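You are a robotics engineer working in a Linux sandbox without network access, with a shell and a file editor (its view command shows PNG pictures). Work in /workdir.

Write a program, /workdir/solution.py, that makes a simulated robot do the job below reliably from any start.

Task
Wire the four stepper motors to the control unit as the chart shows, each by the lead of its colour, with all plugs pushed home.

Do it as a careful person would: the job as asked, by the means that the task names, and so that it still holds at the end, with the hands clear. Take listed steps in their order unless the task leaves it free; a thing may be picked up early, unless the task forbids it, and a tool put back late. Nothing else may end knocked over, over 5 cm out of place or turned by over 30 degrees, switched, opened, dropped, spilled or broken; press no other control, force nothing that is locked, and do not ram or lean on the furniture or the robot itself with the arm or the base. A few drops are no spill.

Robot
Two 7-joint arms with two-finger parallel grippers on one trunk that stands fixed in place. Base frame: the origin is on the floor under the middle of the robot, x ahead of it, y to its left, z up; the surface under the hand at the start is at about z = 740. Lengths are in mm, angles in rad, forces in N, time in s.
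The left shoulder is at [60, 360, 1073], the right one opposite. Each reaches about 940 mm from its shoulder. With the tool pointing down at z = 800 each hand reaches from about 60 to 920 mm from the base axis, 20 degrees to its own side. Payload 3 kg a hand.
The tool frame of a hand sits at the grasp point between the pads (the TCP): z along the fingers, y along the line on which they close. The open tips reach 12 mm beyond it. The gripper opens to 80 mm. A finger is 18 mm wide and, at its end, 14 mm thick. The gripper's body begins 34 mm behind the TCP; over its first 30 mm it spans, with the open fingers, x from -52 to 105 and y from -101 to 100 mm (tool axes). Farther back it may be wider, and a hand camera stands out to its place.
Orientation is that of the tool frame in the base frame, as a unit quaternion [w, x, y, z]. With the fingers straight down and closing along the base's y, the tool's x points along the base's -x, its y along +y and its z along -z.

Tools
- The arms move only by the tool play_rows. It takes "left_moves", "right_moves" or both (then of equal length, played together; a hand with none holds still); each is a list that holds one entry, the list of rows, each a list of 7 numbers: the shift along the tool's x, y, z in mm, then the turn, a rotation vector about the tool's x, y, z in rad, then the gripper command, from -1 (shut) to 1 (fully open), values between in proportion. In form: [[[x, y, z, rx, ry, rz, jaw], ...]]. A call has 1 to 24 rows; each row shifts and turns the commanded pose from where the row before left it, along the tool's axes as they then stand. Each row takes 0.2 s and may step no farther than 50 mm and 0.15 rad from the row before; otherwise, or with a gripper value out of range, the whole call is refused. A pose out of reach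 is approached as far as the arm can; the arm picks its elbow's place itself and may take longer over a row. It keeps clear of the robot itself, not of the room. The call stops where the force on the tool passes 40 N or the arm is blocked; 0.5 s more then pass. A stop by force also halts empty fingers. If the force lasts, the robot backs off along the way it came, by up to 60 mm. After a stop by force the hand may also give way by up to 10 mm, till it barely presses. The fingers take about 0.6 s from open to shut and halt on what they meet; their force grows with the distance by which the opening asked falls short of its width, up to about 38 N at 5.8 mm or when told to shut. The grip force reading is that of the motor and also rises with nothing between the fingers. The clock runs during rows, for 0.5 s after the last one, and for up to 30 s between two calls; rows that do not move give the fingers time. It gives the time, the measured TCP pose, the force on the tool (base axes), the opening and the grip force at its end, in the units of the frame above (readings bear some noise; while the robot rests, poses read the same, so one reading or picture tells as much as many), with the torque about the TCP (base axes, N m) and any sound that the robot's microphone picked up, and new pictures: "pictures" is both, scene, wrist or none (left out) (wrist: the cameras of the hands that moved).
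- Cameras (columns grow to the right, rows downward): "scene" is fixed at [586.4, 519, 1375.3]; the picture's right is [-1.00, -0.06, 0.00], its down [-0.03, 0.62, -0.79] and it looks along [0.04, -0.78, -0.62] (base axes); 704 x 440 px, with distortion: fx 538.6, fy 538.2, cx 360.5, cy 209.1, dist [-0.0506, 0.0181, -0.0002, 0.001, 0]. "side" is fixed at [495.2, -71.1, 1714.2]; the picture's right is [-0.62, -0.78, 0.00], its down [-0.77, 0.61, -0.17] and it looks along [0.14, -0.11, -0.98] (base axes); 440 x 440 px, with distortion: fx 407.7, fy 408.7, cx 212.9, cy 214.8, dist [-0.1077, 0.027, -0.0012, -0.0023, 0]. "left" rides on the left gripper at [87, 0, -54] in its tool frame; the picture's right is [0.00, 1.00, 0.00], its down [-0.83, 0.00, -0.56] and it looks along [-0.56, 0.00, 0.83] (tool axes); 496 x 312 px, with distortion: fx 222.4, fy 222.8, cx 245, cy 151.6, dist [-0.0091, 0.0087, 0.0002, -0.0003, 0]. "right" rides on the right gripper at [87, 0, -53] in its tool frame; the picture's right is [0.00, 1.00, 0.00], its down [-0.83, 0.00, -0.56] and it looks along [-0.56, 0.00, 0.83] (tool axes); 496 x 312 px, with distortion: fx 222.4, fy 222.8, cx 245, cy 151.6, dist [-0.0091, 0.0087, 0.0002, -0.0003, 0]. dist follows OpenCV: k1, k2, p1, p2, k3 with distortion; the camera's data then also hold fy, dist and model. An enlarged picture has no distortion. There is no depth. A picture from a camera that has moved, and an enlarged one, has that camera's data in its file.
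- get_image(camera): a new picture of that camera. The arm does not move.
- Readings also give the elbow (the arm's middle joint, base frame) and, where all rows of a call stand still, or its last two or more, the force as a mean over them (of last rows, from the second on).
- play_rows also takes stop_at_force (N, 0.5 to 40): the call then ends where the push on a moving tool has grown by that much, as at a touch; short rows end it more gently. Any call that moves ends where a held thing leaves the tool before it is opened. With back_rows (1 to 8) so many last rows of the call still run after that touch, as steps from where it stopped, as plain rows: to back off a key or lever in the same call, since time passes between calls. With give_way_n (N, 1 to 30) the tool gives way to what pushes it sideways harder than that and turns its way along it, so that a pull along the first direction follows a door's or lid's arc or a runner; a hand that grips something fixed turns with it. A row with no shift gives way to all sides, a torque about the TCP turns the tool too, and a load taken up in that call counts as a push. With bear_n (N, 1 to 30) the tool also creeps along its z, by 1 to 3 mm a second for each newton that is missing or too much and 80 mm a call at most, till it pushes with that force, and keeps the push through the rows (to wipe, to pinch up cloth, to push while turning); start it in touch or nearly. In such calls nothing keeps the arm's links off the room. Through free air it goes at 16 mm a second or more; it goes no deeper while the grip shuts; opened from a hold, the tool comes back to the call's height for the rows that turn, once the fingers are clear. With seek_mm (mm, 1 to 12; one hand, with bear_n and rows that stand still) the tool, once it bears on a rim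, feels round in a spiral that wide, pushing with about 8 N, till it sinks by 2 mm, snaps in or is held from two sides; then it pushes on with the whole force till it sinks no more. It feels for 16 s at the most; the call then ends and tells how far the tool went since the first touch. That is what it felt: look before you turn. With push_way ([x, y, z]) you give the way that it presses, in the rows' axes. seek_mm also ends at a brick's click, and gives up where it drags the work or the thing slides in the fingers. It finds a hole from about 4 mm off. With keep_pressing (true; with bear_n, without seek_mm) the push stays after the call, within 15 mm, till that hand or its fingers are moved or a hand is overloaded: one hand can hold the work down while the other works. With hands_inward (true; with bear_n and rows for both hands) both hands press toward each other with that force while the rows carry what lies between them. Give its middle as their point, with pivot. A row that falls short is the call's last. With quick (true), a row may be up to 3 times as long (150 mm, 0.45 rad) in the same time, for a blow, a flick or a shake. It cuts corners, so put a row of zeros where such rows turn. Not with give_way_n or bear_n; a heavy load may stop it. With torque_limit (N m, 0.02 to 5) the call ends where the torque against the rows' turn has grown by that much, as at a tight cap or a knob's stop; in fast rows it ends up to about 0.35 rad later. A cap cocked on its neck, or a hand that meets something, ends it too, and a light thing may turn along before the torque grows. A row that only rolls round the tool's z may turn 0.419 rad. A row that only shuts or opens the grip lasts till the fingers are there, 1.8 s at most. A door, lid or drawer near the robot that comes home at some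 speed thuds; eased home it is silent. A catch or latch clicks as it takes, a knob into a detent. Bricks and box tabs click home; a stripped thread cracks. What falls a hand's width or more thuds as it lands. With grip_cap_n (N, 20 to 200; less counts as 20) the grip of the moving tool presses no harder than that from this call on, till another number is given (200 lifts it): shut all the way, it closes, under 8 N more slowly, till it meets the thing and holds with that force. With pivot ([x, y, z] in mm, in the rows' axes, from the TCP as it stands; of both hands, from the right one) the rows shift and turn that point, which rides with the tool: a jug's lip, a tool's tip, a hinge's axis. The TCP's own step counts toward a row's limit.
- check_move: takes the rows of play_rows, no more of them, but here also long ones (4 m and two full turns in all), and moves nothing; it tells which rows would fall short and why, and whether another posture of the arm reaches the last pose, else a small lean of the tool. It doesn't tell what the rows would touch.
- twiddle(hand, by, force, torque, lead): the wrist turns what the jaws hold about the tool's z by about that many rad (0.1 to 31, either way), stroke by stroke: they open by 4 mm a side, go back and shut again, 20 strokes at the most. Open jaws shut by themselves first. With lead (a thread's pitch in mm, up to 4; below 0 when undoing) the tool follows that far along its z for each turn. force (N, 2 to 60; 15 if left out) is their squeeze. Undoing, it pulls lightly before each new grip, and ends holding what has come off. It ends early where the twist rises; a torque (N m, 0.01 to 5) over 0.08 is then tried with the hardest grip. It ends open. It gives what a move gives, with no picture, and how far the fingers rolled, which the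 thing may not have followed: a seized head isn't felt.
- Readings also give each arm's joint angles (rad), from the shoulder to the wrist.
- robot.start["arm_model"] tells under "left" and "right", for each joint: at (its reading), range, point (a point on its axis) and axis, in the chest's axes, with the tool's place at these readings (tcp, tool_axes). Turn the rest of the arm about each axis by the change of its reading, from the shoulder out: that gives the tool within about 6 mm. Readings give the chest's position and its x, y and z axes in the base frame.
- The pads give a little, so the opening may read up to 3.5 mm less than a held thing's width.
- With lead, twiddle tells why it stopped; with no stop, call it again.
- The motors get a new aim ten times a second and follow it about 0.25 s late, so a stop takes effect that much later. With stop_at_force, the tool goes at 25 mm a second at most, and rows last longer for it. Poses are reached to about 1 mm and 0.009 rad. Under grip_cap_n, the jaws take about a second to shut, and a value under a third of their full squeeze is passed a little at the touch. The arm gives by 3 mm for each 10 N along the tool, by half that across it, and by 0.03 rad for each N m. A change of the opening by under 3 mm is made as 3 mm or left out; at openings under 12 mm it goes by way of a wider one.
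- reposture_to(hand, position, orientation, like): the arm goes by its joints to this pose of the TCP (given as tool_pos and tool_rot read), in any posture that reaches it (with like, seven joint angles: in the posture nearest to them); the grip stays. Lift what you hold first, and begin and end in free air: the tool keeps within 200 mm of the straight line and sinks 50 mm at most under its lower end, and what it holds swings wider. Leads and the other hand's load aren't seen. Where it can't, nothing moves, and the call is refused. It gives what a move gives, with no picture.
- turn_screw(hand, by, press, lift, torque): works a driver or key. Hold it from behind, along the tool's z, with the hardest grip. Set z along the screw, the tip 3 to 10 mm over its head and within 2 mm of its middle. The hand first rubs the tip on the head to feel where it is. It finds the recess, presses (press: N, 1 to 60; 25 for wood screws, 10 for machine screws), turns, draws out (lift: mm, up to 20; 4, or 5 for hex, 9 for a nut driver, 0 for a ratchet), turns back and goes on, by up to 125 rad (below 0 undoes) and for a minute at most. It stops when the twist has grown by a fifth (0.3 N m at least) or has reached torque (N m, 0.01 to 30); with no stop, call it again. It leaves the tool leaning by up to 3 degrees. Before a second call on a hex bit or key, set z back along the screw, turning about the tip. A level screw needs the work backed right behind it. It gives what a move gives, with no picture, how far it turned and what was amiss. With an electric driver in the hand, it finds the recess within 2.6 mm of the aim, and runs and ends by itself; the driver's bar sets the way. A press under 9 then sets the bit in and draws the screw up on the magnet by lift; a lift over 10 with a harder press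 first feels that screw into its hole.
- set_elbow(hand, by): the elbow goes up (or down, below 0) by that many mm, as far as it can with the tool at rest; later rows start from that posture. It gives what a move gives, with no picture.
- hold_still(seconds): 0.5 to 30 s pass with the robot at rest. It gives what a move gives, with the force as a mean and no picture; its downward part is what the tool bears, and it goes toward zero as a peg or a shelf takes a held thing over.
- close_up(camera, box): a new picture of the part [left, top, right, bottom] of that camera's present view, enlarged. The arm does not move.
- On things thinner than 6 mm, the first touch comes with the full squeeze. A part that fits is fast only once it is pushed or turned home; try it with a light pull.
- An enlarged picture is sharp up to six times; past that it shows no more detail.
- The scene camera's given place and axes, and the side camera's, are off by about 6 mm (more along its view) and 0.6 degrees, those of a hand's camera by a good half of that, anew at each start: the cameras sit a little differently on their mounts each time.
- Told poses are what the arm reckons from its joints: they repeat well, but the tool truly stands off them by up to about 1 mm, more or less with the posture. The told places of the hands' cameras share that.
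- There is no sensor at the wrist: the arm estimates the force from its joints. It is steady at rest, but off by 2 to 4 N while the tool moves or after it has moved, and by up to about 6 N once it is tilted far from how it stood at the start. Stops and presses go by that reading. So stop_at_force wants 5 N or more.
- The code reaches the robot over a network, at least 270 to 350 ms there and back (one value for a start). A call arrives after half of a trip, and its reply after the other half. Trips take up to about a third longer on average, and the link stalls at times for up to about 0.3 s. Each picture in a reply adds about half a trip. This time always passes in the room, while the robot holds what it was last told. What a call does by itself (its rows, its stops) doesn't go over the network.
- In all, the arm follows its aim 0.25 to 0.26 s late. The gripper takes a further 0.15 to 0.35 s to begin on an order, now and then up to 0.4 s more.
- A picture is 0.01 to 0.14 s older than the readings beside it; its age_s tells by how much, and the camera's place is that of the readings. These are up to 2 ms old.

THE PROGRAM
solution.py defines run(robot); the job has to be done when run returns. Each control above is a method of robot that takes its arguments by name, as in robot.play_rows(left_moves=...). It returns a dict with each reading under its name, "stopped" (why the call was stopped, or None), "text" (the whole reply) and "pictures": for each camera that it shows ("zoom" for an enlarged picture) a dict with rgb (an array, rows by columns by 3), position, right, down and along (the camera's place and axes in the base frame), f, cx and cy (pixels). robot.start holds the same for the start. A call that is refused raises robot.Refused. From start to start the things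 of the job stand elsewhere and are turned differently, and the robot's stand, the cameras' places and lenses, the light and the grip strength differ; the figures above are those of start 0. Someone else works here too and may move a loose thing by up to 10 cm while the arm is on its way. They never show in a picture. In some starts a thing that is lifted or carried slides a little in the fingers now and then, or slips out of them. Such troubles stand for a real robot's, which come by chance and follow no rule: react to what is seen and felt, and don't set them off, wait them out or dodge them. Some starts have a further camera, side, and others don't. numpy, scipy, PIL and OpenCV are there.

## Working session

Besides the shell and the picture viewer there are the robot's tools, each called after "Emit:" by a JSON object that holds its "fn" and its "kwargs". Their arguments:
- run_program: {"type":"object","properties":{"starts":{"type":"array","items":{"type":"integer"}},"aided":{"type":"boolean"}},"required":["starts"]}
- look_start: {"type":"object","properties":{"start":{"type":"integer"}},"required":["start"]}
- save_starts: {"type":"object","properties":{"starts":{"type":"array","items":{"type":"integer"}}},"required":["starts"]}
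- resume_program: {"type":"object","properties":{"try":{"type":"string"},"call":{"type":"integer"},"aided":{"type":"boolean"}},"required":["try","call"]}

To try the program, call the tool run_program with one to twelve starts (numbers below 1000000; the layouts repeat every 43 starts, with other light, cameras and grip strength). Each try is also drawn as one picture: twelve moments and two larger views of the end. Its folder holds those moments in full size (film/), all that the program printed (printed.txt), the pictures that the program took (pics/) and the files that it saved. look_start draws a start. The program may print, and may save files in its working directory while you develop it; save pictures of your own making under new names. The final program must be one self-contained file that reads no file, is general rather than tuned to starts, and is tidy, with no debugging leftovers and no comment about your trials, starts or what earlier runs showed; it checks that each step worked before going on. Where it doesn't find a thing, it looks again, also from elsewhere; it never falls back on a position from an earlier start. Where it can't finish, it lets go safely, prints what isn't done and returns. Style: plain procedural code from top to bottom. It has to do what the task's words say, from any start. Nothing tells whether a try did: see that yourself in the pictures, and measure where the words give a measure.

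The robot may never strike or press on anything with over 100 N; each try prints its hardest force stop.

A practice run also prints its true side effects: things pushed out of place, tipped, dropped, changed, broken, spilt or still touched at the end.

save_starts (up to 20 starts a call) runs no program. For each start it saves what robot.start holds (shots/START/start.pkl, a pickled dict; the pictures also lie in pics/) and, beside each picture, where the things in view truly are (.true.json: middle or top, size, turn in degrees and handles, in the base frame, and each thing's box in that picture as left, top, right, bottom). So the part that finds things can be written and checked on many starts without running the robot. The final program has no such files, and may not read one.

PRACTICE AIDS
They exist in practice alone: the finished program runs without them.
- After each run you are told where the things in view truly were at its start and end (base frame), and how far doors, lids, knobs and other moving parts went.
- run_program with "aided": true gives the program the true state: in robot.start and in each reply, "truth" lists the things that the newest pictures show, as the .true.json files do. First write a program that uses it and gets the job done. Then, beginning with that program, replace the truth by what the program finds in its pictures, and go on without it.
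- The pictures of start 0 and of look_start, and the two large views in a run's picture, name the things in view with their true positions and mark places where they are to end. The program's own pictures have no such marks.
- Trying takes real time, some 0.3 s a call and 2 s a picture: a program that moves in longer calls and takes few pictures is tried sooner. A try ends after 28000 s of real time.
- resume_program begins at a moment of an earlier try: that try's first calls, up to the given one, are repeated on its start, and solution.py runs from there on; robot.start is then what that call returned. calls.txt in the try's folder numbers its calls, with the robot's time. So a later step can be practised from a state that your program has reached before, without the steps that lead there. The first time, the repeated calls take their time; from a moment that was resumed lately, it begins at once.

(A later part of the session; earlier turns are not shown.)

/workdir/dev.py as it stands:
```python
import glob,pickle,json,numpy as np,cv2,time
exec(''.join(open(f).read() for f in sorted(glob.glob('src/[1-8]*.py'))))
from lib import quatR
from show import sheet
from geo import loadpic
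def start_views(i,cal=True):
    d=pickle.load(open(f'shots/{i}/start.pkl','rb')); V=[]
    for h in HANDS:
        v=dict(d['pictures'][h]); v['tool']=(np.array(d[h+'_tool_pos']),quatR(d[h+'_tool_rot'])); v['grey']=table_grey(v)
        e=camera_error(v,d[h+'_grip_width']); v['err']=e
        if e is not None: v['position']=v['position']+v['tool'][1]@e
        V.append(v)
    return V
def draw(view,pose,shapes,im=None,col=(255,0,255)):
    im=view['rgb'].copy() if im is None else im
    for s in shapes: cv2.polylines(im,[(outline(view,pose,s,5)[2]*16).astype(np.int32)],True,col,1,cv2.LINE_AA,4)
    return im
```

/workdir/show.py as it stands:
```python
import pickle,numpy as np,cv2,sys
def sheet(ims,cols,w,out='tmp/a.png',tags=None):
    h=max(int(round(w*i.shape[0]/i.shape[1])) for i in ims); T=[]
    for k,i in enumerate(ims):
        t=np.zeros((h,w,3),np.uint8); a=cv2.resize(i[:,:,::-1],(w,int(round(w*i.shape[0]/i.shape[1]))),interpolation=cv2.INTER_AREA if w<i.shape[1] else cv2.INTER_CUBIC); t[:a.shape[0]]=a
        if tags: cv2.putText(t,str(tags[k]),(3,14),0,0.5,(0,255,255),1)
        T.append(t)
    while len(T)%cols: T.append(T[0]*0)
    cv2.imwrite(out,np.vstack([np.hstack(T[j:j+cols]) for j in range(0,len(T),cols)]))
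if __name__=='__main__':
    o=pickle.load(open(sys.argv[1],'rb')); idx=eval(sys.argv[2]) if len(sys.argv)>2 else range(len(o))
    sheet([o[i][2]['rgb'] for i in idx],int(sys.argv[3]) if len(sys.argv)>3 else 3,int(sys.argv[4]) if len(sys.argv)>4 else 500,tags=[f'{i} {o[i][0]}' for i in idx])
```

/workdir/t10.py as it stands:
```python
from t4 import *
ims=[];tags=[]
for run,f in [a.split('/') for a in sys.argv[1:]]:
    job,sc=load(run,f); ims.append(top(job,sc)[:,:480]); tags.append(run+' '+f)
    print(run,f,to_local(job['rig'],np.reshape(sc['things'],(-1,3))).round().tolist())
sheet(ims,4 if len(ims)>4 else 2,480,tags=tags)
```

Emit:
{"fn": "run_program", "kwargs": {"starts": [100,98,151,143,3,4,6,13,18,26,29,30]}}

```text
start 100: the program ran to its end; ended at 949 s after 467 calls; force stops 0; side effects: none; picture: runs/025_start100/film.png
truly, at the start (base frame, mm): red lead middle [670.0, 254.0, 742.0]; red plug middle [671.0, 136.0, 746.0], turned -168.0 degrees; red plug middle [716.0, 145.0, 746.0], turned -168.0 degrees; green lead middle [721.0, -238.0, 742.0]; green plug middle [717.0, -137.0, 746.0], turned -19.0 degrees; green plug middle [743.0, -112.0, 746.0], turned 0.0 degrees; blue lead middle [729.0, 140.0, 744.0]; blue plug middle [677.0, 36.0, 746.0], turned 164.0 degrees; blue plug middle [721.0, 24.0, 746.0], turned 164.0 degrees; yellow lead middle [671.0, -205.0, 744.0]; yellow plug middle [603.0, -107.0, 746.0], turned 24.0 degrees; yellow plug middle [646.0, -92.0, 746.0], turned 26.0 degrees; levelling nut middle [641.0, 298.0, 747.0], turned 0.0 degrees; levelling nut middle [713.0, 310.0, 747.0], turned 0.0 degrees; levelling nut middle [641.0, 373.0, 747.0], turned 0.0 degrees; linear bearing middle [789.0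, 315.0, 751.0], turned -90.0 degrees
truly, at the end (base frame, mm): red lead middle [659.0, 80.0, 760.0]; red plug middle [772.0, 36.0, 780.0], turned -89.0 degrees; red plug middle [772.0, 120.0, 780.0], turned -90.0 degrees; green lead middle [673.0, -128.0, 765.0]; green plug middle [772.0, -8.0, 780.0], turned -90.0 degrees; green plug middle [772.0, -250.0, 780.0], turned -91.0 degrees; blue lead middle [674.0, 71.0, 759.0]; blue plug middle [772.0, -52.0, 780.0], turned -91.0 degrees; blue plug middle [772.0, 190.0, 780.0], turned -89.0 degrees; yellow lead middle [659.0, -143.0, 759.0]; yellow plug middle [772.0, -96.0, 780.0], turned -90.0 degrees; yellow plug middle [772.0, -180.0, 780.0], turned -90.0 degrees; levelling nut middle [641.0, 373.0, 747.0], turned 0.0 degrees; levelling nut middle [652.0, 292.0, 747.0], turned -6.0 degrees; levelling nut middle [713.0, 385.0, 747.0], turned 0.0 degrees; levelling nut middle [719.0, 315.0, 747.0], turned -3.0 degrees
All four motors are wired, with all plugs pushed home.

start 98: the program ran to its end; ended at 797 s after 403 calls; force stops 0; side effects: none; picture: runs/025_start98/film.png
truly, at the start (base frame, mm): red lead middle [634.0, 235.0, 742.0]; red plug middle [608.0, 120.0, 746.0], turned 178.0 degrees; red plug middle [654.0, 118.0, 746.0], turned 178.0 degrees; green lead middle [683.0, -195.0, 742.0]; green plug middle [696.0, -77.0, 746.0], turned -17.0 degrees; green plug middle [740.0, -91.0, 746.0], turned -17.0 degrees; blue lead middle [753.0, 145.0, 742.0]; blue plug middle [705.0, 45.0, 746.0], turned 153.0 degrees; blue plug middle [746.0, 24.0, 746.0], turned 153.0 degrees; yellow lead middle [565.0, -200.0, 742.0]; yellow plug middle [588.0, -84.0, 746.0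], turned -22.0 degrees; yellow plug middle [630.0, -102.0, 746.0], turned -22.0 degrees; levelling nut middle [641.0, 298.0, 747.0], turned 0.0 degrees; levelling nut middle [713.0, 310.0, 747.0], turned 0.0 degrees; levelling nut middle [641.0, 373.0, 747.0], turned 0.0 degrees; levelling nut middle [713.0, 385.0, 747.0], turned 0.0 degrees
truly, at the end (base frame, mm): red lead middle [660.0, 72.0, 765.0]; red plug middle [772.0, 120.0, 780.0], turned 90.0 degrees; red plug middle [772.0, 36.0, 780.0], turned 90.0 degrees; green lead middle [730.0, -103.0, 804.0]; green plug middle [772.0, -8.0, 780.0], turned -90.0 degrees; green plug middle [772.0, -250.0, 780.0], turned -91.0 degrees; blue lead middle [707.0, 57.0, 773.0]; blue plug middle [772.0, -52.0, 780.0], turned -90.0 degrees; blue plug middle [772.0, 190.0, 780.0], turned -90.0 degrees; yellow lead middle [659.0, -140.0, 760.0]; yellow plug middle [772.0, -96.0, 780.0], turned -90.0 degrees; yellow plug middle [772.0, -180.0, 780.0], turned -90.0 degrees; levelling nut middle [633.0, 344.0, 747.0], turned -78.0 degrees; levelling nut middle [619.0, 279.0, 747.0], turned 28.0 degrees; levelling nut middle [713.0, 385.0, 747.0], turned 0.0 degrees; linear bearing middle [789.0, 375.0, 751.0], turned -90.0 degrees
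All four motors are wired, with all plugs pushed home.

start 151: the program ran to its end; ended at 780 s after 395 calls; force stops 0; side effects: none; picture: runs/025_start151/film.png
truly, at the start (base frame, mm): red lead middle [619.0, 210.0, 747.0]; red plug middle [586.0, 95.0, 746.0], turned 172.0 degrees; red plug middle [629.0, 95.0, 746.0], turned 172.0 degrees; green lead middle [754.0, -255.0, 742.0]; green plug middle [699.0, -157.0, 746.0], turned 29.0 degrees; green plug middle [739.0, -135.0, 746.0], turned 29.0 degrees; blue lead middle [685.0, 119.0, 742.0]; blue plug middle [656.0, 9.0, 746.0], turned 178.0 degrees; blue plug middle [688.0, -1.0, 746.0], turned 173.0 degrees; yellow lead middle [638.0, -191.0, 742.0]; yellow plug middle [585.0, -85.0, 746.0], turned 15.0 degrees; yellow plug middle [630.0, -73.0, 746.0], turned 15.0 degrees; levelling nut middle [641.0, 298.0, 747.0], turned 0.0 degrees; levelling nut middle [641.0, 373.0, 747.0], turned 0.0 degrees; levelling nut middle [713.0, 310.0, 747.0], turned 0.0 degrees; levelling nut middle [713.0, 385.0, 747.0], turned 0.0 degrees
truly, at the end (base frame, mm): red lead middle [660.0, 85.0, 759.0]; red plug middle [772.0, 36.0, 780.0], turned -89.0 degrees; red plug middle [772.0, 120.0, 780.0], turned -90.0 degrees; green lead middle [675.0, -122.0, 766.0]; green plug middle [772.0, -8.0, 780.0], turned -89.0 degrees; green plug middle [772.0, -250.0, 780.0], turned -91.0 degrees; blue lead middle [674.0, 68.0, 764.0]; blue plug middle [772.0, -51.0, 780.0], turned -91.0 degrees; blue plug middle [772.0, 190.0, 780.0], turned -89.0 degrees; yellow lead middle [660.0, -150.0, 762.0]; yellow plug middle [772.0, -96.0, 780.0], turned -90.0 degrees; yellow plug middle [772.0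, -180.0, 780.0], turned -89.0 degrees; levelling nut middle [641.0, 373.0, 747.0], turned 0.0 degrees; levelling nut middle [641.0, 298.0, 747.0], turned 0.0 degrees; levelling nut middle [713.0, 385.0, 747.0], turned 0.0 degrees; levelling nut middle [713.0, 310.0, 747.0], turned 0.0 degrees
All four motors are wired, with all plugs pushed home.

start 143: the program ran to its end; ended at 793 s after 403 calls; force stops 0; side effects: none; picture: runs/025_start143/film.png
truly, at the start (base frame, mm): red lead middle [670.0, 254.0, 742.0]; red plug middle [671.0, 136.0, 746.0], turned -168.0 degrees; red plug middle [716.0, 145.0, 746.0], turned -168.0 degrees; green lead middle [721.0, -238.0, 742.0]; green plug middle [717.0, -137.0, 746.0], turned -19.0 degrees; green plug middle [743.0, -112.0, 746.0], turned 0.0 degrees; blue lead middle [729.0, 140.0, 744.0]; blue plug middle [677.0, 36.0, 746.0], turned 164.0 degrees; blue plug middle [721.0, 24.0, 746.0], turned 164.0 degrees; yellow lead middle [671.0, -205.0, 744.0]; yellow plug middle [603.0, -107.0, 746.0], turned 24.0 degrees; yellow plug middle [646.0, -92.0, 746.0], turned 26.0 degrees; levelling nut middle [641.0, 298.0, 747.0], turned 0.0 degrees; levelling nut middle [641.0, 373.0, 747.0], turned 0.0 degrees; levelling nut middle [713.0, 310.0, 747.0], turned 0.0 degrees; levelling nut middle [713.0, 385.0, 747.0], turned 0.0 degrees
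truly, at the end (base frame, mm): red lead middle [660.0, 86.0, 759.0]; red plug middle [772.0, 36.0, 780.0], turned -89.0 degrees; red plug middle [772.0, 120.0, 780.0], turned -91.0 degrees; green lead middle [674.0, -129.0, 765.0]; green plug middle [772.0, -8.0, 780.0], turned -89.0 degrees; green plug middle [772.0, -250.0, 780.0], turned -90.0 degrees; blue lead middle [674.0, 73.0, 762.0]; blue plug middle [772.0, -52.0, 780.0], turned -91.0 degrees; blue plug middle [772.0, 190.0, 780.0], turned -90.0 degrees; yellow lead middle [659.0, -144.0, 759.0]; yellow plug middle [772.0, -96.0, 780.0], turned -90.0 degrees; yellow plug middle [772.0, -180.0, 780.0], turned -90.0 degrees; levelling nut middle [641.0, 373.0, 747.0], turned 0.0 degrees; levelling nut middle [655.0, 279.0, 747.0], turned 25.0 degrees; levelling nut middle [713.0, 385.0, 747.0], turned 0.0 degrees; levelling nut middle [713.0, 310.0, 747.0], turned 0.0 degrees
All four motors are wired, with all plugs pushed home.

start 3: the program ran to its end; ended at 672 s after 345 calls; force stops 0; side effects: none; picture: runs/025_start3/film.png
truly, at the start (base frame, mm): red lead middle [648.0, 123.0, 744.0]; red plug middle [586.0, 22.0, 746.0], turned 159.0 degrees; red plug middle [632.0, 6.0, 747.0], turned 160.0 degrees; green lead middle [741.0, -220.0, 742.0]; green plug middle [697.0, -110.0, 746.0], turned 11.0 degrees; green plug middle [743.0, -101.0, 746.0], turned 11.0 degrees; blue lead middle [648.0, 109.0, 744.0]; blue plug middle [696.0, 0.0, 746.0], turned -144.0 degrees; blue plug middle [733.0, 28.0, 747.0], turned -145.0 degrees; yellow lead middle [570.0, -192.0, 742.0]; yellow plug middle [585.0, -75.0, 746.0], turned -18.0 degrees; yellow plug middle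 [628.0, -90.0, 746.0], turned -18.0 degrees; levelling nut middle [641.0, 298.0, 747.0], turned 0.0 degrees; levelling nut middle [641.0, 373.0, 747.0], turned 0.0 degrees; levelling nut middle [713.0, 310.0, 747.0], turned 0.0 degrees; levelling nut middle [713.0, 385.0, 747.0], turned 0.0 degrees
truly, at the end (base frame, mm): red lead middle [662.0, 97.0, 759.0]; red plug middle [772.0, 36.0, 780.0], turned -90.0 degrees; red plug middle [772.0, 120.0, 780.0], turned -90.0 degrees; green lead middle [675.0, -130.0, 762.0]; green plug middle [772.0, -8.0, 780.0], turned -89.0 degrees; green plug middle [772.0, -250.0, 780.0], turned -91.0 degrees; blue lead middle [692.0, 80.0, 765.0]; blue plug middle [772.0, -52.0, 780.0], turned -90.0 degrees; blue plug middle [772.0, 190.0, 780.0], turned -90.0 degrees; yellow lead middle [659.0, -143.0, 760.0]; yellow plug middle [772.0, -96.0, 780.0], turned -90.0 degrees; yellow plug middle [772.0, -180.0, 780.0], turned -89.0 degrees; levelling nut middle [641.0, 373.0, 747.0], turned 0.0 degrees; levelling nut middle [641.0, 298.0, 747.0], turned 0.0 degrees; levelling nut middle [713.0, 385.0, 747.0], turned 0.0 degrees; levelling nut middle [713.0, 310.0, 747.0], turned 0.0 degrees
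All four motors are wired, with all plugs pushed home.

start 4: the program ran to its end; ended at 963 s after 463 calls; force stops 0; side effects: none; picture: runs/025_start4/film.png
truly, at the start (base frame, mm): red lead middle [548.0, 155.0, 741.0]; red plug middle [587.0, 44.0, 746.0], turned -149.0 degrees; red plug middle [626.0, 67.0, 746.0], turned -149.0 degrees; green lead middle [743.0, -183.0, 743.0]; green plug middle [714.0, -60.0, 747.0], turned 3.0 degrees; green plug middle [773.0, -74.0, 746.0], turned 3.0 degrees; blue lead middle [744.0, 148.0, 742.0]; blue plug middle [704.0, 38.0, 746.0], turned 170.0 degrees; blue plug middle [749.0, 29.0, 746.0], turned 170.0 degrees; yellow lead middle [704.0, -152.0, 743.0]; yellow plug middle [618.0, -66.0, 746.0], turned 35.0 degrees; yellow plug middle [660.0, -46.0, 746.0], turned 34.0 degrees; levelling nut middle [641.0, 298.0, 747.0], turned 0.0 degrees; levelling nut middle [713.0, 310.0, 747.0], turned 0.0 degrees; levelling nut middle [641.0, 373.0, 747.0], turned 0.0 degrees
truly, at the end (base frame, mm): red lead middle [660.0, 85.0, 759.0]; red plug middle [772.0, 36.0, 780.0], turned -90.0 degrees; red plug middle [772.0, 120.0, 780.0], turned -90.0 degrees; green lead middle [683.0, -141.0, 762.0]; green plug middle [772.0, -8.0, 780.0], turned -89.0 degrees; green plug middle [772.0, -250.0, 780.0], turned -90.0 degrees; blue lead middle [675.0, 70.0, 760.0]; blue plug middle [772.0, -52.0, 780.0], turned -90.0 degrees; blue plug middle [772.0, 190.0, 780.0], turned -89.0 degrees; yellow lead middle [674.0, -120.0, 765.0]; yellow plug middle [772.0, -96.0, 780.0], turned -90.0 degrees; yellow plug middle [772.0, -179.0, 780.0], turned -92.0 degrees; levelling nut middle [641.0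, 373.0, 747.0], turned 0.0 degrees; levelling nut middle [641.0, 298.0, 747.0], turned 0.0 degrees; levelling nut middle [713.0, 385.0, 747.0], turned 0.0 degrees; levelling nut middle [713.0, 310.0, 747.0], turned 0.0 degrees
All four motors are wired, with all plugs pushed home.

start 6: the program ran to its end; ended at 695 s after 348 calls; force stops 0; side effects: none; picture: runs/025_start6/film.png
truly, at the start (base frame, mm): red lead middle [601.0, 192.0, 742.0]; red plug middle [584.0, 75.0, 746.0], turned -177.0 degrees; red plug middle [630.0, 78.0, 746.0], turned -177.0 degrees; green lead middle [731.0, -180.0, 743.0]; green plug middle [693.0, -69.0, 746.0], turned 12.0 degrees; green plug middle [739.0, -63.0, 746.0], turned 5.0 degrees; blue lead middle [709.0, 118.0, 742.0]; blue plug middle [679.0, 4.0, 746.0], turned 177.0 degrees; blue plug middle [725.0, 1.0, 746.0], turned 177.0 degrees; yellow lead middle [701.0, -251.0, 743.0]; yellow plug middle [625.0, -158.0, 746.0], turned 29.0 degrees; yellow plug middle [656.0, -148.0, 747.0], turned 40.0 degrees; levelling nut middle [641.0, 298.0, 747.0], turned 0.0 degrees; levelling nut middle [641.0, 373.0, 747.0], turned 0.0 degrees; levelling nut middle [713.0, 310.0, 747.0], turned 0.0 degrees
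truly, at the end (base frame, mm): red lead middle [659.0, 85.0, 759.0]; red plug middle [772.0, 36.0, 780.0], turned -89.0 degrees; red plug middle [772.0, 120.0, 780.0], turned -91.0 degrees; green lead middle [674.0, -132.0, 761.0]; green plug middle [772.0, -8.0, 780.0], turned -88.0 degrees; green plug middle [772.0, -250.0, 780.0], turned -90.0 degrees; blue lead middle [675.0, 69.0, 761.0]; blue plug middle [772.0, -52.0, 780.0], turned -91.0 degrees; blue plug middle [772.0, 190.0, 780.0], turned -89.0 degrees; yellow lead middle [660.0, -147.0, 759.0]; yellow plug middle [772.0, -96.0, 780.0], turned -90.0 degrees; yellow plug middle [772.0, -180.0, 780.0], turned -90.0 degrees; levelling nut middle [641.0, 373.0, 747.0], turned 0.0 degrees; levelling nut middle [641.0, 298.0, 747.0], turned 0.0 degrees; levelling nut middle [713.0, 385.0, 747.0], turned 0.0 degrees; levelling nut middle [713.0, 310.0, 747.0], turned 0.0 degrees
All four motors are wired, with all plugs pushed home.

start 13: the program ran to its end; ended at 715 s after 370 calls; force stops 0; side effects: none; picture: runs/025_start13/film.png
truly, at the start (base frame, mm): red lead middle [629.0, 124.0, 742.0]; red plug middle [618.0, 7.0, 746.0], turned -174.0 degrees; red plug middle [663.0, 12.0, 746.0], turned -174.0 degrees; green lead middle [703.0, -177.0, 743.0]; green plug middle [707.0, -61.0, 746.0], turned -14.0 degrees; green plug middle [753.0, -69.0, 746.0], turned -12.0 degrees; blue lead middle [712.0, 139.0, 742.0]; blue plug middle [709.0, 21.0, 746.0], turned -170.0 degrees; blue plug middle [754.0, 29.0, 746.0], turned -170.0 degrees; yellow lead middle [649.0, -233.0, 743.0]; yellow plug middle [599.0, -121.0, 746.0], turned 17.0 degrees; yellow plug middle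 [639.0, -124.0, 746.0], turned 22.0 degrees; levelling nut middle [641.0, 298.0, 747.0], turned 0.0 degrees; levelling nut middle [641.0, 373.0, 747.0], turned 0.0 degrees; levelling nut middle [713.0, 310.0, 747.0], turned 0.0 degrees; levelling nut middle [713.0, 385.0, 747.0], turned 0.0 degrees
truly, at the end (base frame, mm): red lead middle [659.0, 85.0, 760.0]; red plug middle [772.0, 36.0, 780.0], turned -89.0 degrees; red plug middle [772.0, 121.0, 780.0], turned -93.0 degrees; green lead middle [677.0, -138.0, 760.0]; green plug middle [772.0, -8.0, 780.0], turned -89.0 degrees; green plug middle [772.0, -250.0, 780.0], turned -91.0 degrees; blue lead middle [673.0, 70.0, 765.0]; blue plug middle [772.0, -52.0, 779.0], turned -92.0 degrees; blue plug middle [772.0, 190.0, 780.0], turned -90.0 degrees; yellow lead middle [659.0, -140.0, 760.0]; yellow plug middle [772.0, -96.0, 780.0], turned -90.0 degrees; yellow plug middle [772.0, -180.0, 780.0], turned -90.0 degrees; levelling nut middle [641.0, 373.0, 747.0], turned 0.0 degrees; levelling nut middle [641.0, 298.0, 747.0], turned 0.0 degrees; levelling nut middle [713.0, 385.0, 747.0], turned 0.0 degrees; levelling nut middle [713.0, 310.0, 747.0], turned 0.0 degrees
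All four motors are wired, with all plugs pushed home.

start 18: the program ran to its end; ended at 1090 s after 535 calls; force stops 0; side effects: none; picture: runs/025_start18/film.png
truly, at the start (base frame, mm): red lead middle [666.0, 147.0, 742.0]; red plug middle [609.0, 44.0, 746.0], turned 162.0 degrees; red plug middle [653.0, 30.0, 746.0], turned 162.0 degrees; green lead middle [720.0, -247.0, 743.0]; green plug middle [686.0, -134.0, 746.0], turned 5.0 degrees; green plug middle [732.0, -129.0, 747.0], turned 6.0 degrees; blue lead middle [765.0, 182.0, 763.0]; blue plug middle [703.0, 92.0, 747.0], turned 154.0 degrees; blue plug middle [744.0, 72.0, 746.0], turned 154.0 degrees; yellow lead middle [734.0, -150.0, 742.0]; yellow plug middle [702.0, -36.0, 746.0], turned 4.0 degrees; yellow plug middle [748.0, -33.0, 746.0], turned 4.0 degrees; levelling nut middle [641.0, 298.0, 747.0], turned 0.0 degrees; levelling nut middle [713.0, 310.0, 747.0], turned 0.0 degrees; levelling nut middle [641.0, 373.0, 747.0], turned 0.0 degrees
truly, at the end (base frame, mm): red lead middle [659.0, 80.0, 760.0]; red plug middle [772.0, 36.0, 780.0], turned -89.0 degrees; red plug middle [772.0, 120.0, 780.0], turned -91.0 degrees; green lead middle [674.0, -128.0, 765.0]; green plug middle [772.0, -8.0, 780.0], turned -90.0 degrees; green plug middle [772.0, -250.0, 780.0], turned -91.0 degrees; blue lead middle [675.0, 70.0, 765.0]; blue plug middle [772.0, -52.0, 780.0], turned -91.0 degrees; blue plug middle [772.0, 190.0, 780.0], turned -89.0 degrees; yellow lead middle [659.0, -145.0, 760.0]; yellow plug middle [772.0, -96.0, 780.0], turned -90.0 degrees; yellow plug middle [772.0, -180.0, 780.0], turned -89.0 degrees; levelling nut middle [641.0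, 373.0, 747.0], turned 0.0 degrees; levelling nut middle [641.0, 298.0, 747.0], turned 0.0 degrees; levelling nut middle [713.0, 385.0, 747.0], turned 0.0 degrees; levelling nut middle [713.0, 310.0, 747.0], turned 0.0 degrees
All four motors are wired, with all plugs pushed home.

start 26: the program ran to its end; ended at 753 s after 382 calls; force stops 0; side effects: none; picture: runs/025_start26/film.png
truly, at the start (base frame, mm): red lead middle [647.0, 95.0, 742.0]; red plug middle [619.0, -19.0, 746.0], turned 178.0 degrees; red plug middle [665.0, -21.0, 746.0], turned 178.0 degrees; green lead middle [728.0, -238.0, 742.0]; green plug middle [711.0, -122.0, 746.0], turned -4.0 degrees; green plug middle [757.0, -121.0, 746.0], turned -5.0 degrees; blue lead middle [748.0, 134.0, 742.0]; blue plug middle [708.0, 23.0, 746.0], turned 172.0 degrees; blue plug middle [753.0, 16.0, 746.0], turned 171.0 degrees; yellow lead middle [641.0, -280.0, 742.0]; yellow plug middle [601.0, -159.0, 746.0], turned 16.0 degrees; yellow plug middle [646.0, -174.0, 746.0], turned 15.0 degrees; levelling nut middle [641.0, 248.0, 747.0], turned 0.0 degrees; levelling nut middle [713.0, 260.0, 747.0], turned 0.0 degrees; levelling nut middle [641.0, 323.0, 747.0], turned 0.0 degrees; levelling nut middle [713.0, 335.0, 747.0], turned 0.0 degrees
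truly, at the end (base frame, mm): red lead middle [659.0, 34.0, 759.0]; red plug middle [772.0, -14.0, 780.0], turned -90.0 degrees; red plug middle [772.0, 70.0, 780.0], turned -90.0 degrees; green lead middle [674.0, -178.0, 764.0]; green plug middle [772.0, -58.0, 780.0], turned -90.0 degrees; green plug middle [772.0, -300.0, 780.0], turned -91.0 degrees; blue lead middle [674.0, 19.0, 765.0]; blue plug middle [772.0, -102.0, 780.0], turned -91.0 degrees; blue plug middle [772.0, 140.0, 780.0], turned -90.0 degrees; yellow lead middle [659.0, -195.0, 759.0]; yellow plug middle [772.0, -146.0, 780.0], turned -90.0 degrees; yellow plug middle [772.0, -230.0, 780.0], turned -89.0 degrees; levelling nut middle [641.0, 323.0, 747.0], turned 0.0 degrees; levelling nut middle [641.0, 248.0, 747.0], turned 0.0 degrees; levelling nut middle [713.0, 335.0, 747.0], turned 0.0 degrees; levelling nut middle [713.0, 260.0, 747.0], turned 0.0 degrees
All four motors are wired, with all plugs pushed home.

start 29: the program ran to its end; ended at 753 s after 383 calls; force stops 0; side effects: none; picture: runs/025_start29/film.png
truly, at the start (base frame, mm): red lead middle [630.0, 212.0, 742.0]; red plug middle [614.0, 95.0, 746.0], turned -177.0 degrees; red plug middle [660.0, 98.0, 746.0], turned -177.0 degrees; green lead middle [697.0, -178.0, 744.0]; green plug middle [716.0, -56.0, 746.0], turned -17.0 degrees; green plug middle [753.0, -83.0, 746.0], turned -12.0 degrees; blue lead middle [752.0, 195.0, 742.0]; blue plug middle [704.0, 92.0, 746.0], turned 159.0 degrees; blue plug middle [747.0, 75.0, 746.0], turned 159.0 degrees; yellow lead middle [624.0, -225.0, 744.0]; yellow plug middle [591.0, -109.0, 746.0], turned 9.0 degrees; yellow plug middle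 [637.0, -110.0, 746.0], turned 6.0 degrees; levelling nut middle [642.0, 303.0, 747.0], turned 5.0 degrees; levelling nut middle [641.0, 373.0, 747.0], turned 0.0 degrees; levelling nut middle [713.0, 310.0, 747.0], turned 0.0 degrees; levelling nut middle [713.0, 385.0, 747.0], turned 0.0 degrees
truly, at the end (base frame, mm): red lead middle [660.0, 85.0, 759.0]; red plug middle [772.0, 36.0, 780.0], turned -89.0 degrees; red plug middle [772.0, 120.0, 780.0], turned -91.0 degrees; green lead middle [675.0, -130.0, 759.0]; green plug middle [772.0, -8.0, 780.0], turned -89.0 degrees; green plug middle [772.0, -250.0, 780.0], turned -91.0 degrees; blue lead middle [675.0, 69.0, 762.0]; blue plug middle [772.0, -52.0, 780.0], turned -91.0 degrees; blue plug middle [772.0, 190.0, 780.0], turned -90.0 degrees; yellow lead middle [658.0, -141.0, 761.0]; yellow plug middle [771.0, -96.0, 780.0], turned -90.0 degrees; yellow plug middle [772.0, -180.0, 780.0], turned -90.0 degrees; levelling nut middle [641.0, 373.0, 747.0], turned 0.0 degrees; levelling nut middle [642.0, 304.0, 747.0], turned 4.0 degrees; levelling nut middle [713.0, 385.0, 747.0], turned 0.0 degrees; levelling nut middle [713.0, 310.0, 747.0], turned 0.0 degrees
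All four motors are wired, with all plugs pushed home.

start 30: the program ran to its end; ended at 613 s after 322 calls; force stops 0; side effects: none; picture: runs/025_start30/film.png
truly, at the start (base frame, mm): red lead middle [604.0, 213.0, 742.0]; red plug middle [590.0, 95.0, 746.0], turned -175.0 degrees; red plug middle [636.0, 99.0, 746.0], turned -175.0 degrees; green lead middle [701.0, -164.0, 742.0]; green plug middle [693.0, -46.0, 746.0], turned -7.0 degrees; green plug middle [739.0, -52.0, 746.0], turned -7.0 degrees; blue lead middle [651.0, 160.0, 744.0]; blue plug middle [693.0, 48.0, 746.0], turned -143.0 degrees; blue plug middle [730.0, 76.0, 746.0], turned -143.0 degrees; yellow lead middle [564.0, -233.0, 742.0]; yellow plug middle [591.0, -118.0, 746.0], turned -25.0 degrees; yellow plug middle [633.0, -137.0, 746.0], turned -25.0 degrees; levelling nut middle [641.0, 298.0, 747.0], turned 0.0 degrees; levelling nut middle [641.0, 373.0, 747.0], turned 0.0 degrees; levelling nut middle [713.0, 310.0, 747.0], turned 0.0 degrees; levelling nut middle [713.0, 385.0, 747.0], turned 0.0 degrees
truly, at the end (base frame, mm): red lead middle [662.0, 63.0, 761.0]; red plug middle [772.0, 36.0, 780.0], turned -90.0 degrees; red plug middle [772.0, 120.0, 780.0], turned -89.0 degrees; green lead middle [675.0, -129.0, 761.0]; green plug middle [772.0, -8.0, 780.0], turned -89.0 degrees; green plug middle [772.0, -250.0, 780.0], turned -91.0 degrees; blue lead middle [676.0, 74.0, 761.0]; blue plug middle [772.0, -52.0, 780.0], turned -90.0 degrees; blue plug middle [772.0, 190.0, 780.0], turned -90.0 degrees; yellow lead middle [659.0, -144.0, 760.0]; yellow plug middle [772.0, -96.0, 780.0], turned -90.0 degrees; yellow plug middle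 [772.0, -180.0, 780.0], turned -90.0 degrees; levelling nut middle [641.0, 373.0, 747.0], turned 0.0 degrees; levelling nut middle [641.0, 298.0, 747.0], turned 0.0 degrees; levelling nut middle [713.0, 385.0, 747.0], turned 0.0 degrees; levelling nut middle [713.0, 310.0, 747.0], turned 0.0 degrees
All four motors are wired, with all plugs pushed home.
```

```bash
cd /workdir; export OMP_NUM_THREADS=1; python3 lg.py 025 98 143 100 18; python3 t10.py 025/98:{0,3,4,5,6,7,8,9} >/dev/null
```

```text
#### 98
0 Er; 1 M2r; 2 Yr; 3 drag red X left 23.7 (17, 300, 50, -35, 50.0, '(-144 90 7|-115 0 0)')
4 Xl; 5 plug blue M3 right 29.3 | grasp 12.7 (-78 80 18|-142 0 12) | shut 15.6 35.2 seated -0.4
6 drag blue Z left 8.5 (9, 180, 130, 35, 10.0, '(-41 51 7|9 0 0)')
7 drag blue Z left 1.1 (2, 210, 50, 0, 10.0, '(-119 108 7|12 0 0)') | dragged 2.4 [ 0.7 -1.5 1.2] stopped in row 7 (left hand): the force on the tool changed by as much as was asked; the commanded pose now lies on the row's line, as far along as the tool got
8 Zl; 9 drag yellow M4 right 90.9 (5, 270, 25, -35, 10.0, '(-114 -81 6|57 0 0)')
10 M4r; 11 M1l; #### 143
0 Er; 1 M3l; 2 drag blue Z left 6.5 (13, 0, 25, 35, 10.0, '(-65 39 6|-104 0 0)')
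3 drag red X left 25.3 (9, 239, 130, -35, 50.0, '(-139 45 6|-81 0 0)')
4 drag red X left 23.1 (7, 90, 85, 0, 10.0, '(-109 150 7|-77 0 0)')
5 Xl; 6 Zl; 7 plug green M2 right 25.7 | grasp 11.6 (-70 -110 17|52 -17 -8) | push 4.0 True False [-0.9 0.4 -0.4] [-14.3 -3.2 4.2] | push 7.0 True True [ 1.9 0.6 -0.5] [-17.2 -3.5 4.1] seated 0.9
8 Yr; 9 drag yellow M4 right 90.8 (5, 330, 50, 0, 10.0, '(-119 -76 7|77 0 0)')
10 M4r; 11 drag red M1 left 91.2 (6, 210, 50, -35, 10.0, '(-186 41 7|-80 0 0)')
12 M1l; #### 100
0 Er; 1 M3l; 2 drag blue Z left 6.4 (6, 239, 130, -35, 10.0, '(-114 -49 6|-93 0 0)')
3 drag blue Z left 2.8 (4, 150, 50, 35, 10.0, '(-38 46 6|8 0 0)')
4 drag red X left 26.5 (10, 270, 85, -35, 50.0, '(-120 52 6|-95 0 0)') | down [ 0.4 -0.2 11.7] | pinch 0.0
5 drag red X left 28.1 (18, 270, 85, -35, 50.0, '(-103 68 6|-106 0 0)') | cable [ 0.5 0. -0. ] 0.6 | down [ 0.9 -0.3 11.9] | pinch 0.0
6 drag red X left 25.0 (17, 300, 50, -35, 50.0, '(-116 76 6|-107 0 0)') | cable [ 0.5 -0.1 0. ] 0.51 | down [ 0.6 -0.7 10.8] | pinch 0.0
7 drag red X left 27.6 (9, 150, 130, -35, 50.0, '(-186 208 6|-88 0 0)')
8 Zl; 9 drag red X left 22.5 (4, 0, 25, 0, 10.0, '(-153 221 6|-80 0 0)')
10 Xl; 11 plug green M2 right 27.4 | grasp 13.5 (-72 -110 17|73 -11 -12) seated 0.8
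12 Yr; 13 M1l; 14 drag yellow M4 right 90.8 (5, 330, 50, 0, 10.0, '(-117 -71 6|75 0 0)')
15 M4r; #### 18
0 Xl; 1 drag blue Z left 28.0 (17, 150, 25, 0, 10.0, '(-121 44 6|-105 0 0)')
2 drag blue Z left 35.1 (15, 239, 50, -35, 10.0, '(-72 46 6|-110 0 0)')
3 M3l; 4 drag green Y right 34.2 (10, 210, 130, 35, 10.0, '(-106 -162 7|77 0 0)') | STOP 297.0 (right hand): the arm was blocked; | dragged 2.6 [1.7 1.6 1. ] stopped in row 17 (right hand): the arm was blocked; the commanded pose is now the measured one
5 drag green Y right 22.6 (4, 180, 50, 35, 10.0, '(-184 -166 6|108 0 0)') | dragged 2.4 [-0.2 0.7 0.7] stopped in row 7 (right hand): the force on the tool changed by as much as was asked; the commanded pose now lies on the row's line, as far along as the tool got
6 drag green Y right 24.4 (5, 300, 85, 0, 10.0, '(-124 -229 6|97 0 0)')
7 Yr; 8 drag yellow E right 30.8 (14, 239, 130, 35, 10.0, '(-76 -103 6|73 0 0)')
9 Zl; 10 drag green M2 right 4.8 (8, 90, 50, 0, 10.0, '(-188 -102 6|93 0 0)') | down [0.6 0.5 4.6] | pinch 0.0
11 drag green M2 right 4.4 (5, 90, 50, 0, 10.0, '(-176 -102 7|85 0 0)') | down [0.4 0.2 4.9] | pinch 0.0
12 drag green M2 right 4.6 (2, 119, 50, -35, 10.0, '(-186 -108 6|79 0 0)') | down [0.7 0.2 5.1]
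13 Er; 14 plug green M2 right 9.5 | grasp 13.2 (-198 -120 17|72 -11 -8) seated 0.7
15 drag red M1 right 90.9 (5, 239, 50, 0, 10.0, '(-186 22 6|-79 0 0)')
16 M1l; 17 drag yellow M4 right 90.9 (4, 0, 25, -35, 10.0, '(-93 -90 6|46 0 0)')
18 M4r; 
```

View /workdir/tmp/a.png

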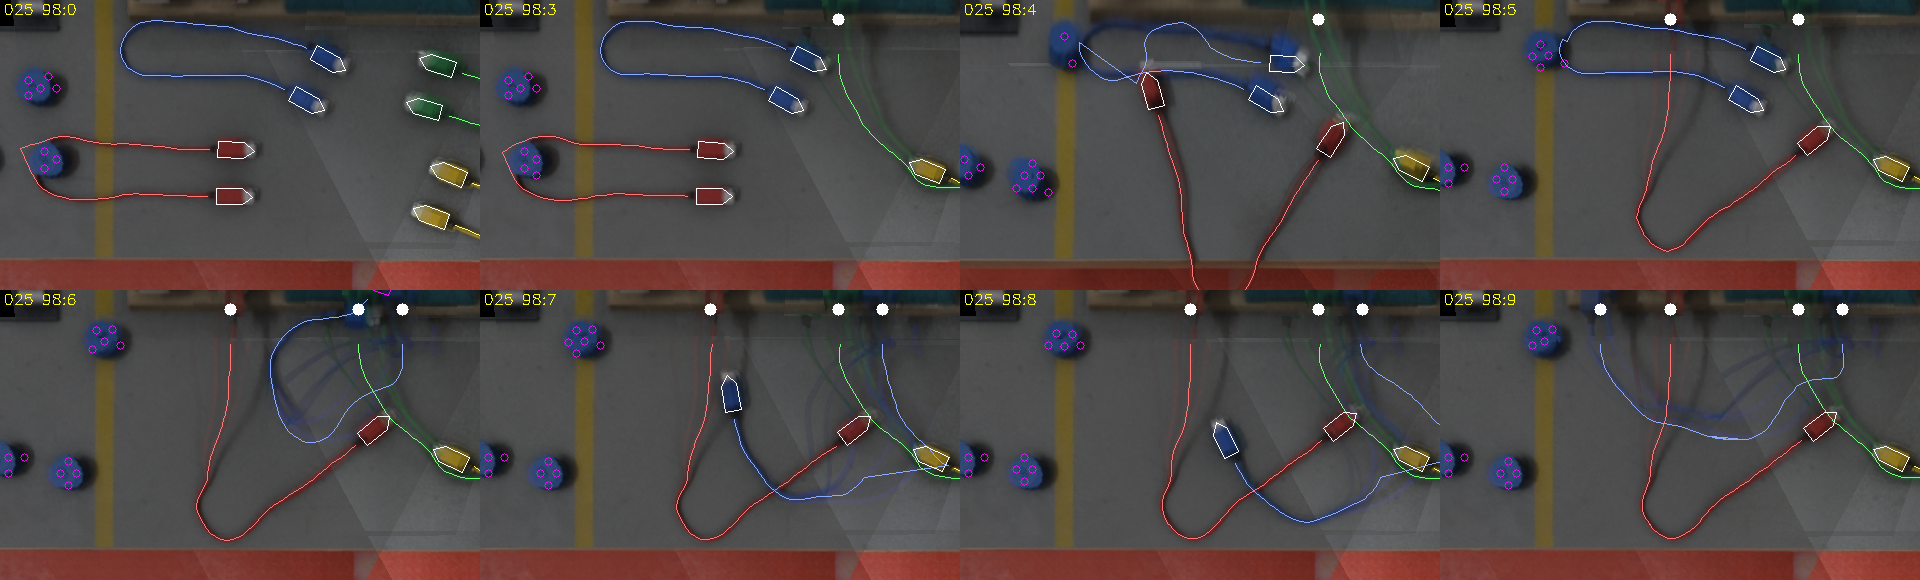

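```bash
cd /workdir; awk '/^== 3 /,/^== 5 /' runs/025_start98/log.txt | cut -c1-200; awk '{print}' runs/025_start98/calls.txt | sed -n '1,3p;112,150p' | cut -c1-160; ls runs/025_start98/film runs/025_start98/pics | head -80 | tr '\n' ' '; cat runs/025_start98/printed.txt
```

```text
== 3 t 211.2 E M2 Y
   grip red 150.0 (-131 136 9|-93 -11 1) 10.0 0.3 80.3
   drag red 150.0 7.4 (17, 300, 50, -35, 50.0, '(-144 90 7|-115 0 0)')
   grip blue 220.0 (-45 43 8|-117 -0 2) 12.0 inf inf
   drag blue 220.0 26.2 (15, 270, 130, 0, 10.0, '(-101 -79 6|-119 0 0)')
   grip blue -22.0 (-86 65 10|-118 -9 -1) 16.0 16.2 36.4
DO drag red X left 23.7 (17, 300, 50, -35, 50.0, '(-144 90 7|-115 0 0)')
  cable [-0.5  0.1 -0. ] 0.91
  down [0.2 0.2 1.2] [ 0.4 -0.2  2.7] 
  pinch 2.6
  dragged 2.6 [ 1.4 -0.6 -0.2] None
   overhang red 0.43 [-225.   75.    6.]
== 4 t 280.4 E M2 Y
   grip red 150.0 (-62 191 7|16 -0 1) 10.0 0.1 10.1
DO plug red X left 10.1 
  see ['1.00 1.00', '0.52 0.50'] (-61 192 7|16 -3 0)
  grasp 0.9 (-76 187 14|16 -14 0)
  down [ 0.1 -0.1 -0.2] [-1.5 -0.2 -0.7] 
  shut 15.4 34.8
  held [-13.    0.1  10. ] [ 0.2 11.8  0. ] 0.85 1.0
  socket [0.2 0.7 0.2] 1.0
  held [-13.    0.1  10. ] [ 0.3 11.8 -0.2] 0.88 1.0
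  enter [-13.1  -0.   -0.1] True -8.2 [-2.7 -0.7 -0.7]
  push 4.0 True True [ 0.3 -0.4 -0.3] [-14.2   0.4   2.1]
  seated [ 1.  -0.3 -0.4] (2 150 40|-0 0 -0) 0.99
== 5 t 342.1 E M2 Y X
1 1.9 s play_rows
2 2.2 s get_image
3 2.7 s get_image
112 211.2 s play_rows
113 211.5 s get_image
114 212.0 s get_image
115 226.3 s play_rows
116 230.4 s play_rows
117 232.2 s play_rows
118 232.6 s close_up
119 234.9 s play_rows
120 237.2 s play_rows
121 239.1 s play_rows
122 240.5 s play_rows
123 247.2 s play_rows
124 249.1 s play_rows
125 251.5 s play_rows
126 252.9 s play_rows
127 257.6 s play_rows
128 257.9 s get_image
129 258.5 s get_image
130 260.7 s play_rows
131 261.0 s get_image
132 261.6 s get_image
133 264.4 s play_rows
134 264.7 s get_image
135 265.2 s get_image
136 274.7 s play_rows
137 275.1 s get_image
138 275.6 s get_image
139 277.6 s play_rows
140 277.9 s get_image
141 278.4 s get_image
142 280.4 s play_rows
143 280.7 s get_image
144 281.2 s get_image
145 293.7 s play_rows
146 297.3 s play_rows
147 299.9 s play_rows
148 300.3 s close_up
149 302.9 s play_rows
150 305.1 s play_rows
runs/025_start98/film: 00_0s.png 01_37s.png 02_67s.png 03_105s.png 04_136s.png 05_174s.png 06_239s.png 07_311s.png 08_395s.png 09_495s.png 10_650s.png 11_797s.png  runs/025_start98/pics: 000_left.json 000_left.png 000_right.json 000_right.png 000_scene.json 000_scene.png 000_side.json 000_side.png 002_left.json 002_left.png 003_right.json 003_right.png 007_right.json 007_right.png 008_zoom.json 008_zoom.png 009_zoom.json 009_zoom.png 010_zoom.json 010_zoom.png 011_zoom.json 011_zoom.png 012_zoom.json 012_zoom.png 015_left.json 015_left.png 016_right.json 016_right.png 019_left.json 019_left.png 020_right.json 020_right.png 022_left.json 022_left.png 023_right.json 023_right.png 030_zoom.json 030_zoom.png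 038_zoom.json 038_zoom.png 042_zoom.json 042_zoom.png 052_zoom.json 052_zoom.png 056_left.json 056_left.png 057_right.json 057_right.png 059_left.json 059_left.png 060_right.json 060_right.png 063_left.json 063_left.png 064_right.json 064_right.png 069_zoom.json 069_zoom.png 077_zoom.json 077_zoom.png 080_zoom.json 080_zoom.png 090_zoom.json 090_zoom.png 094_left.json All four motors are wired, with all plugs pushed home.
```

```bash
cd /workdir; python3 - <<'E'
from dev import *
from PIL import Image
d='runs/025_start98/'
fs=['pics/113_left.png','pics/118_zoom.png','film/06_239s.png','pics/128_left.png','pics/131_left.png','film/07_311s.png']
sheet([np.array(Image.open(d+f).convert('RGB').resize((640,400))) for f in fs],3,640,tags=fs)
E
```

```text
Traceback (most recent call last):
  File "<stdin>", line 5, in <module>
FileNotFoundError: [Errno 2] No such file or directory: 'runs/025_start98/pics/113_left.png'
```

View /workdir/tmp/a.png

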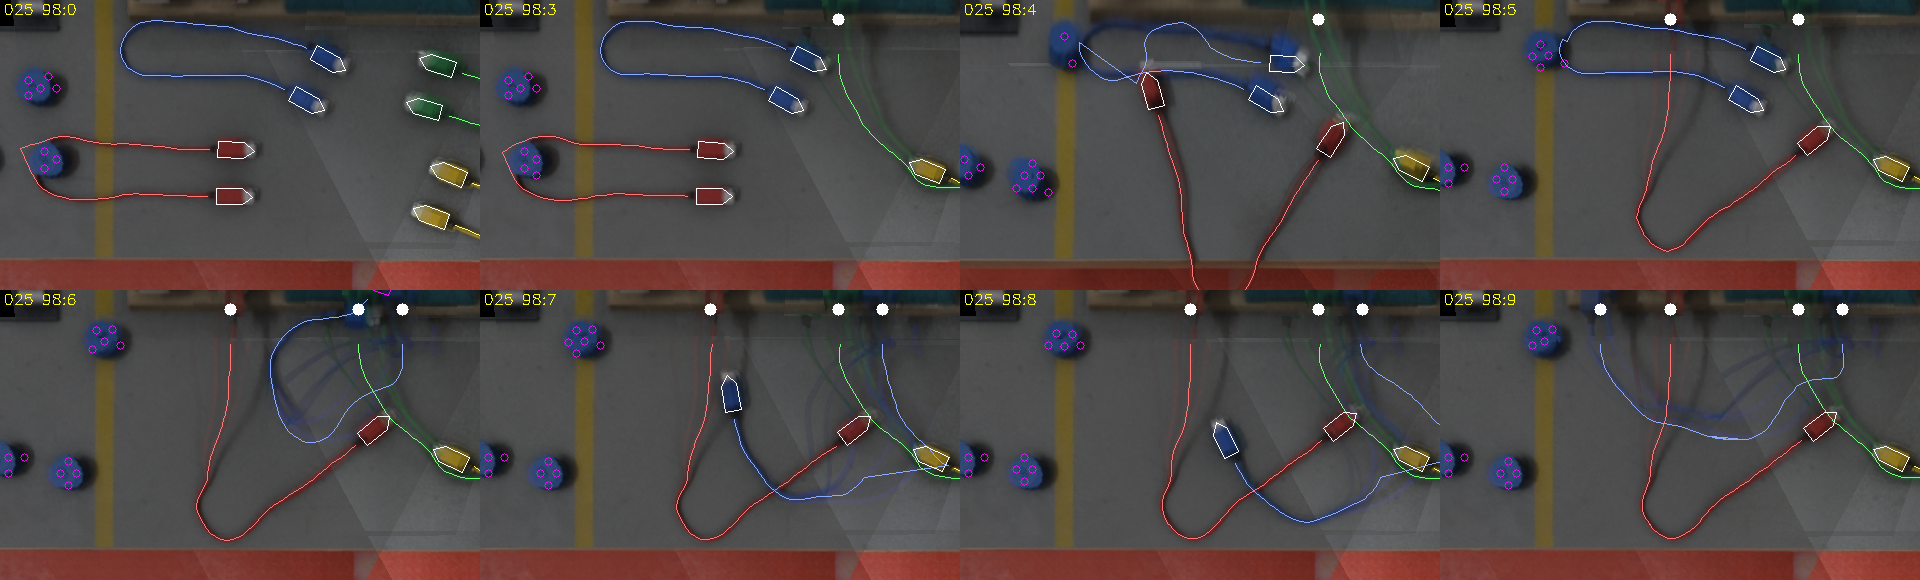

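```bash
cd /workdir; ls runs/025_start98/pics/*.png | xargs -n1 basename | sed -n '30,70p' | tr '\n' ' '; ls runs/025_start98/pics/*.png | wc -l; sed -n '100,112p' runs/025_start98/calls.txt
```

```text
077_zoom.png 080_zoom.png 090_zoom.png 094_left.png 095_right.png 097_left.png 098_right.png 101_left.png 102_right.png 107_zoom.png 114_zoom.png 118_zoom.png 127_zoom.png 131_left.png 132_right.png 134_left.png 135_right.png 137_left.png 138_right.png 143_zoom.png 155_left.png 156_right.png 158_left.png 159_right.png 161_left.png 162_right.png 165_left.png 166_right.png 168_left.png 169_right.png 171_left.png 172_right.png 177_zoom.png 184_zoom.png 187_zoom.png 196_zoom.png 199_left.png 200_right.png 202_left.png 203_right.png 205_left.png 140
100 194.4 s play_rows
101 195.8 s play_rows
102 198.1 s play_rows
103 199.9 s play_rows
104 200.3 s close_up
105 202.0 s play_rows
106 205.0 s play_rows
107 205.3 s get_image
108 205.8 s get_image
109 208.2 s play_rows
110 208.5 s get_image
111 209.0 s get_image
112 211.2 s play_rows
```

```bash
cd /workdir; python3 - <<'E'
from dev import *
from PIL import Image
d='runs/025_start98/'
fs=['pics/131_left.png','pics/143_zoom.png','film/06_239s.png','pics/155_left.png','pics/158_left.png','film/07_311s.png']
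sheet([np.array(Image.open(d+f).convert('RGB').resize((640,400))) for f in fs],3,640,tags=fs)
E
```

```text
(no output)
```

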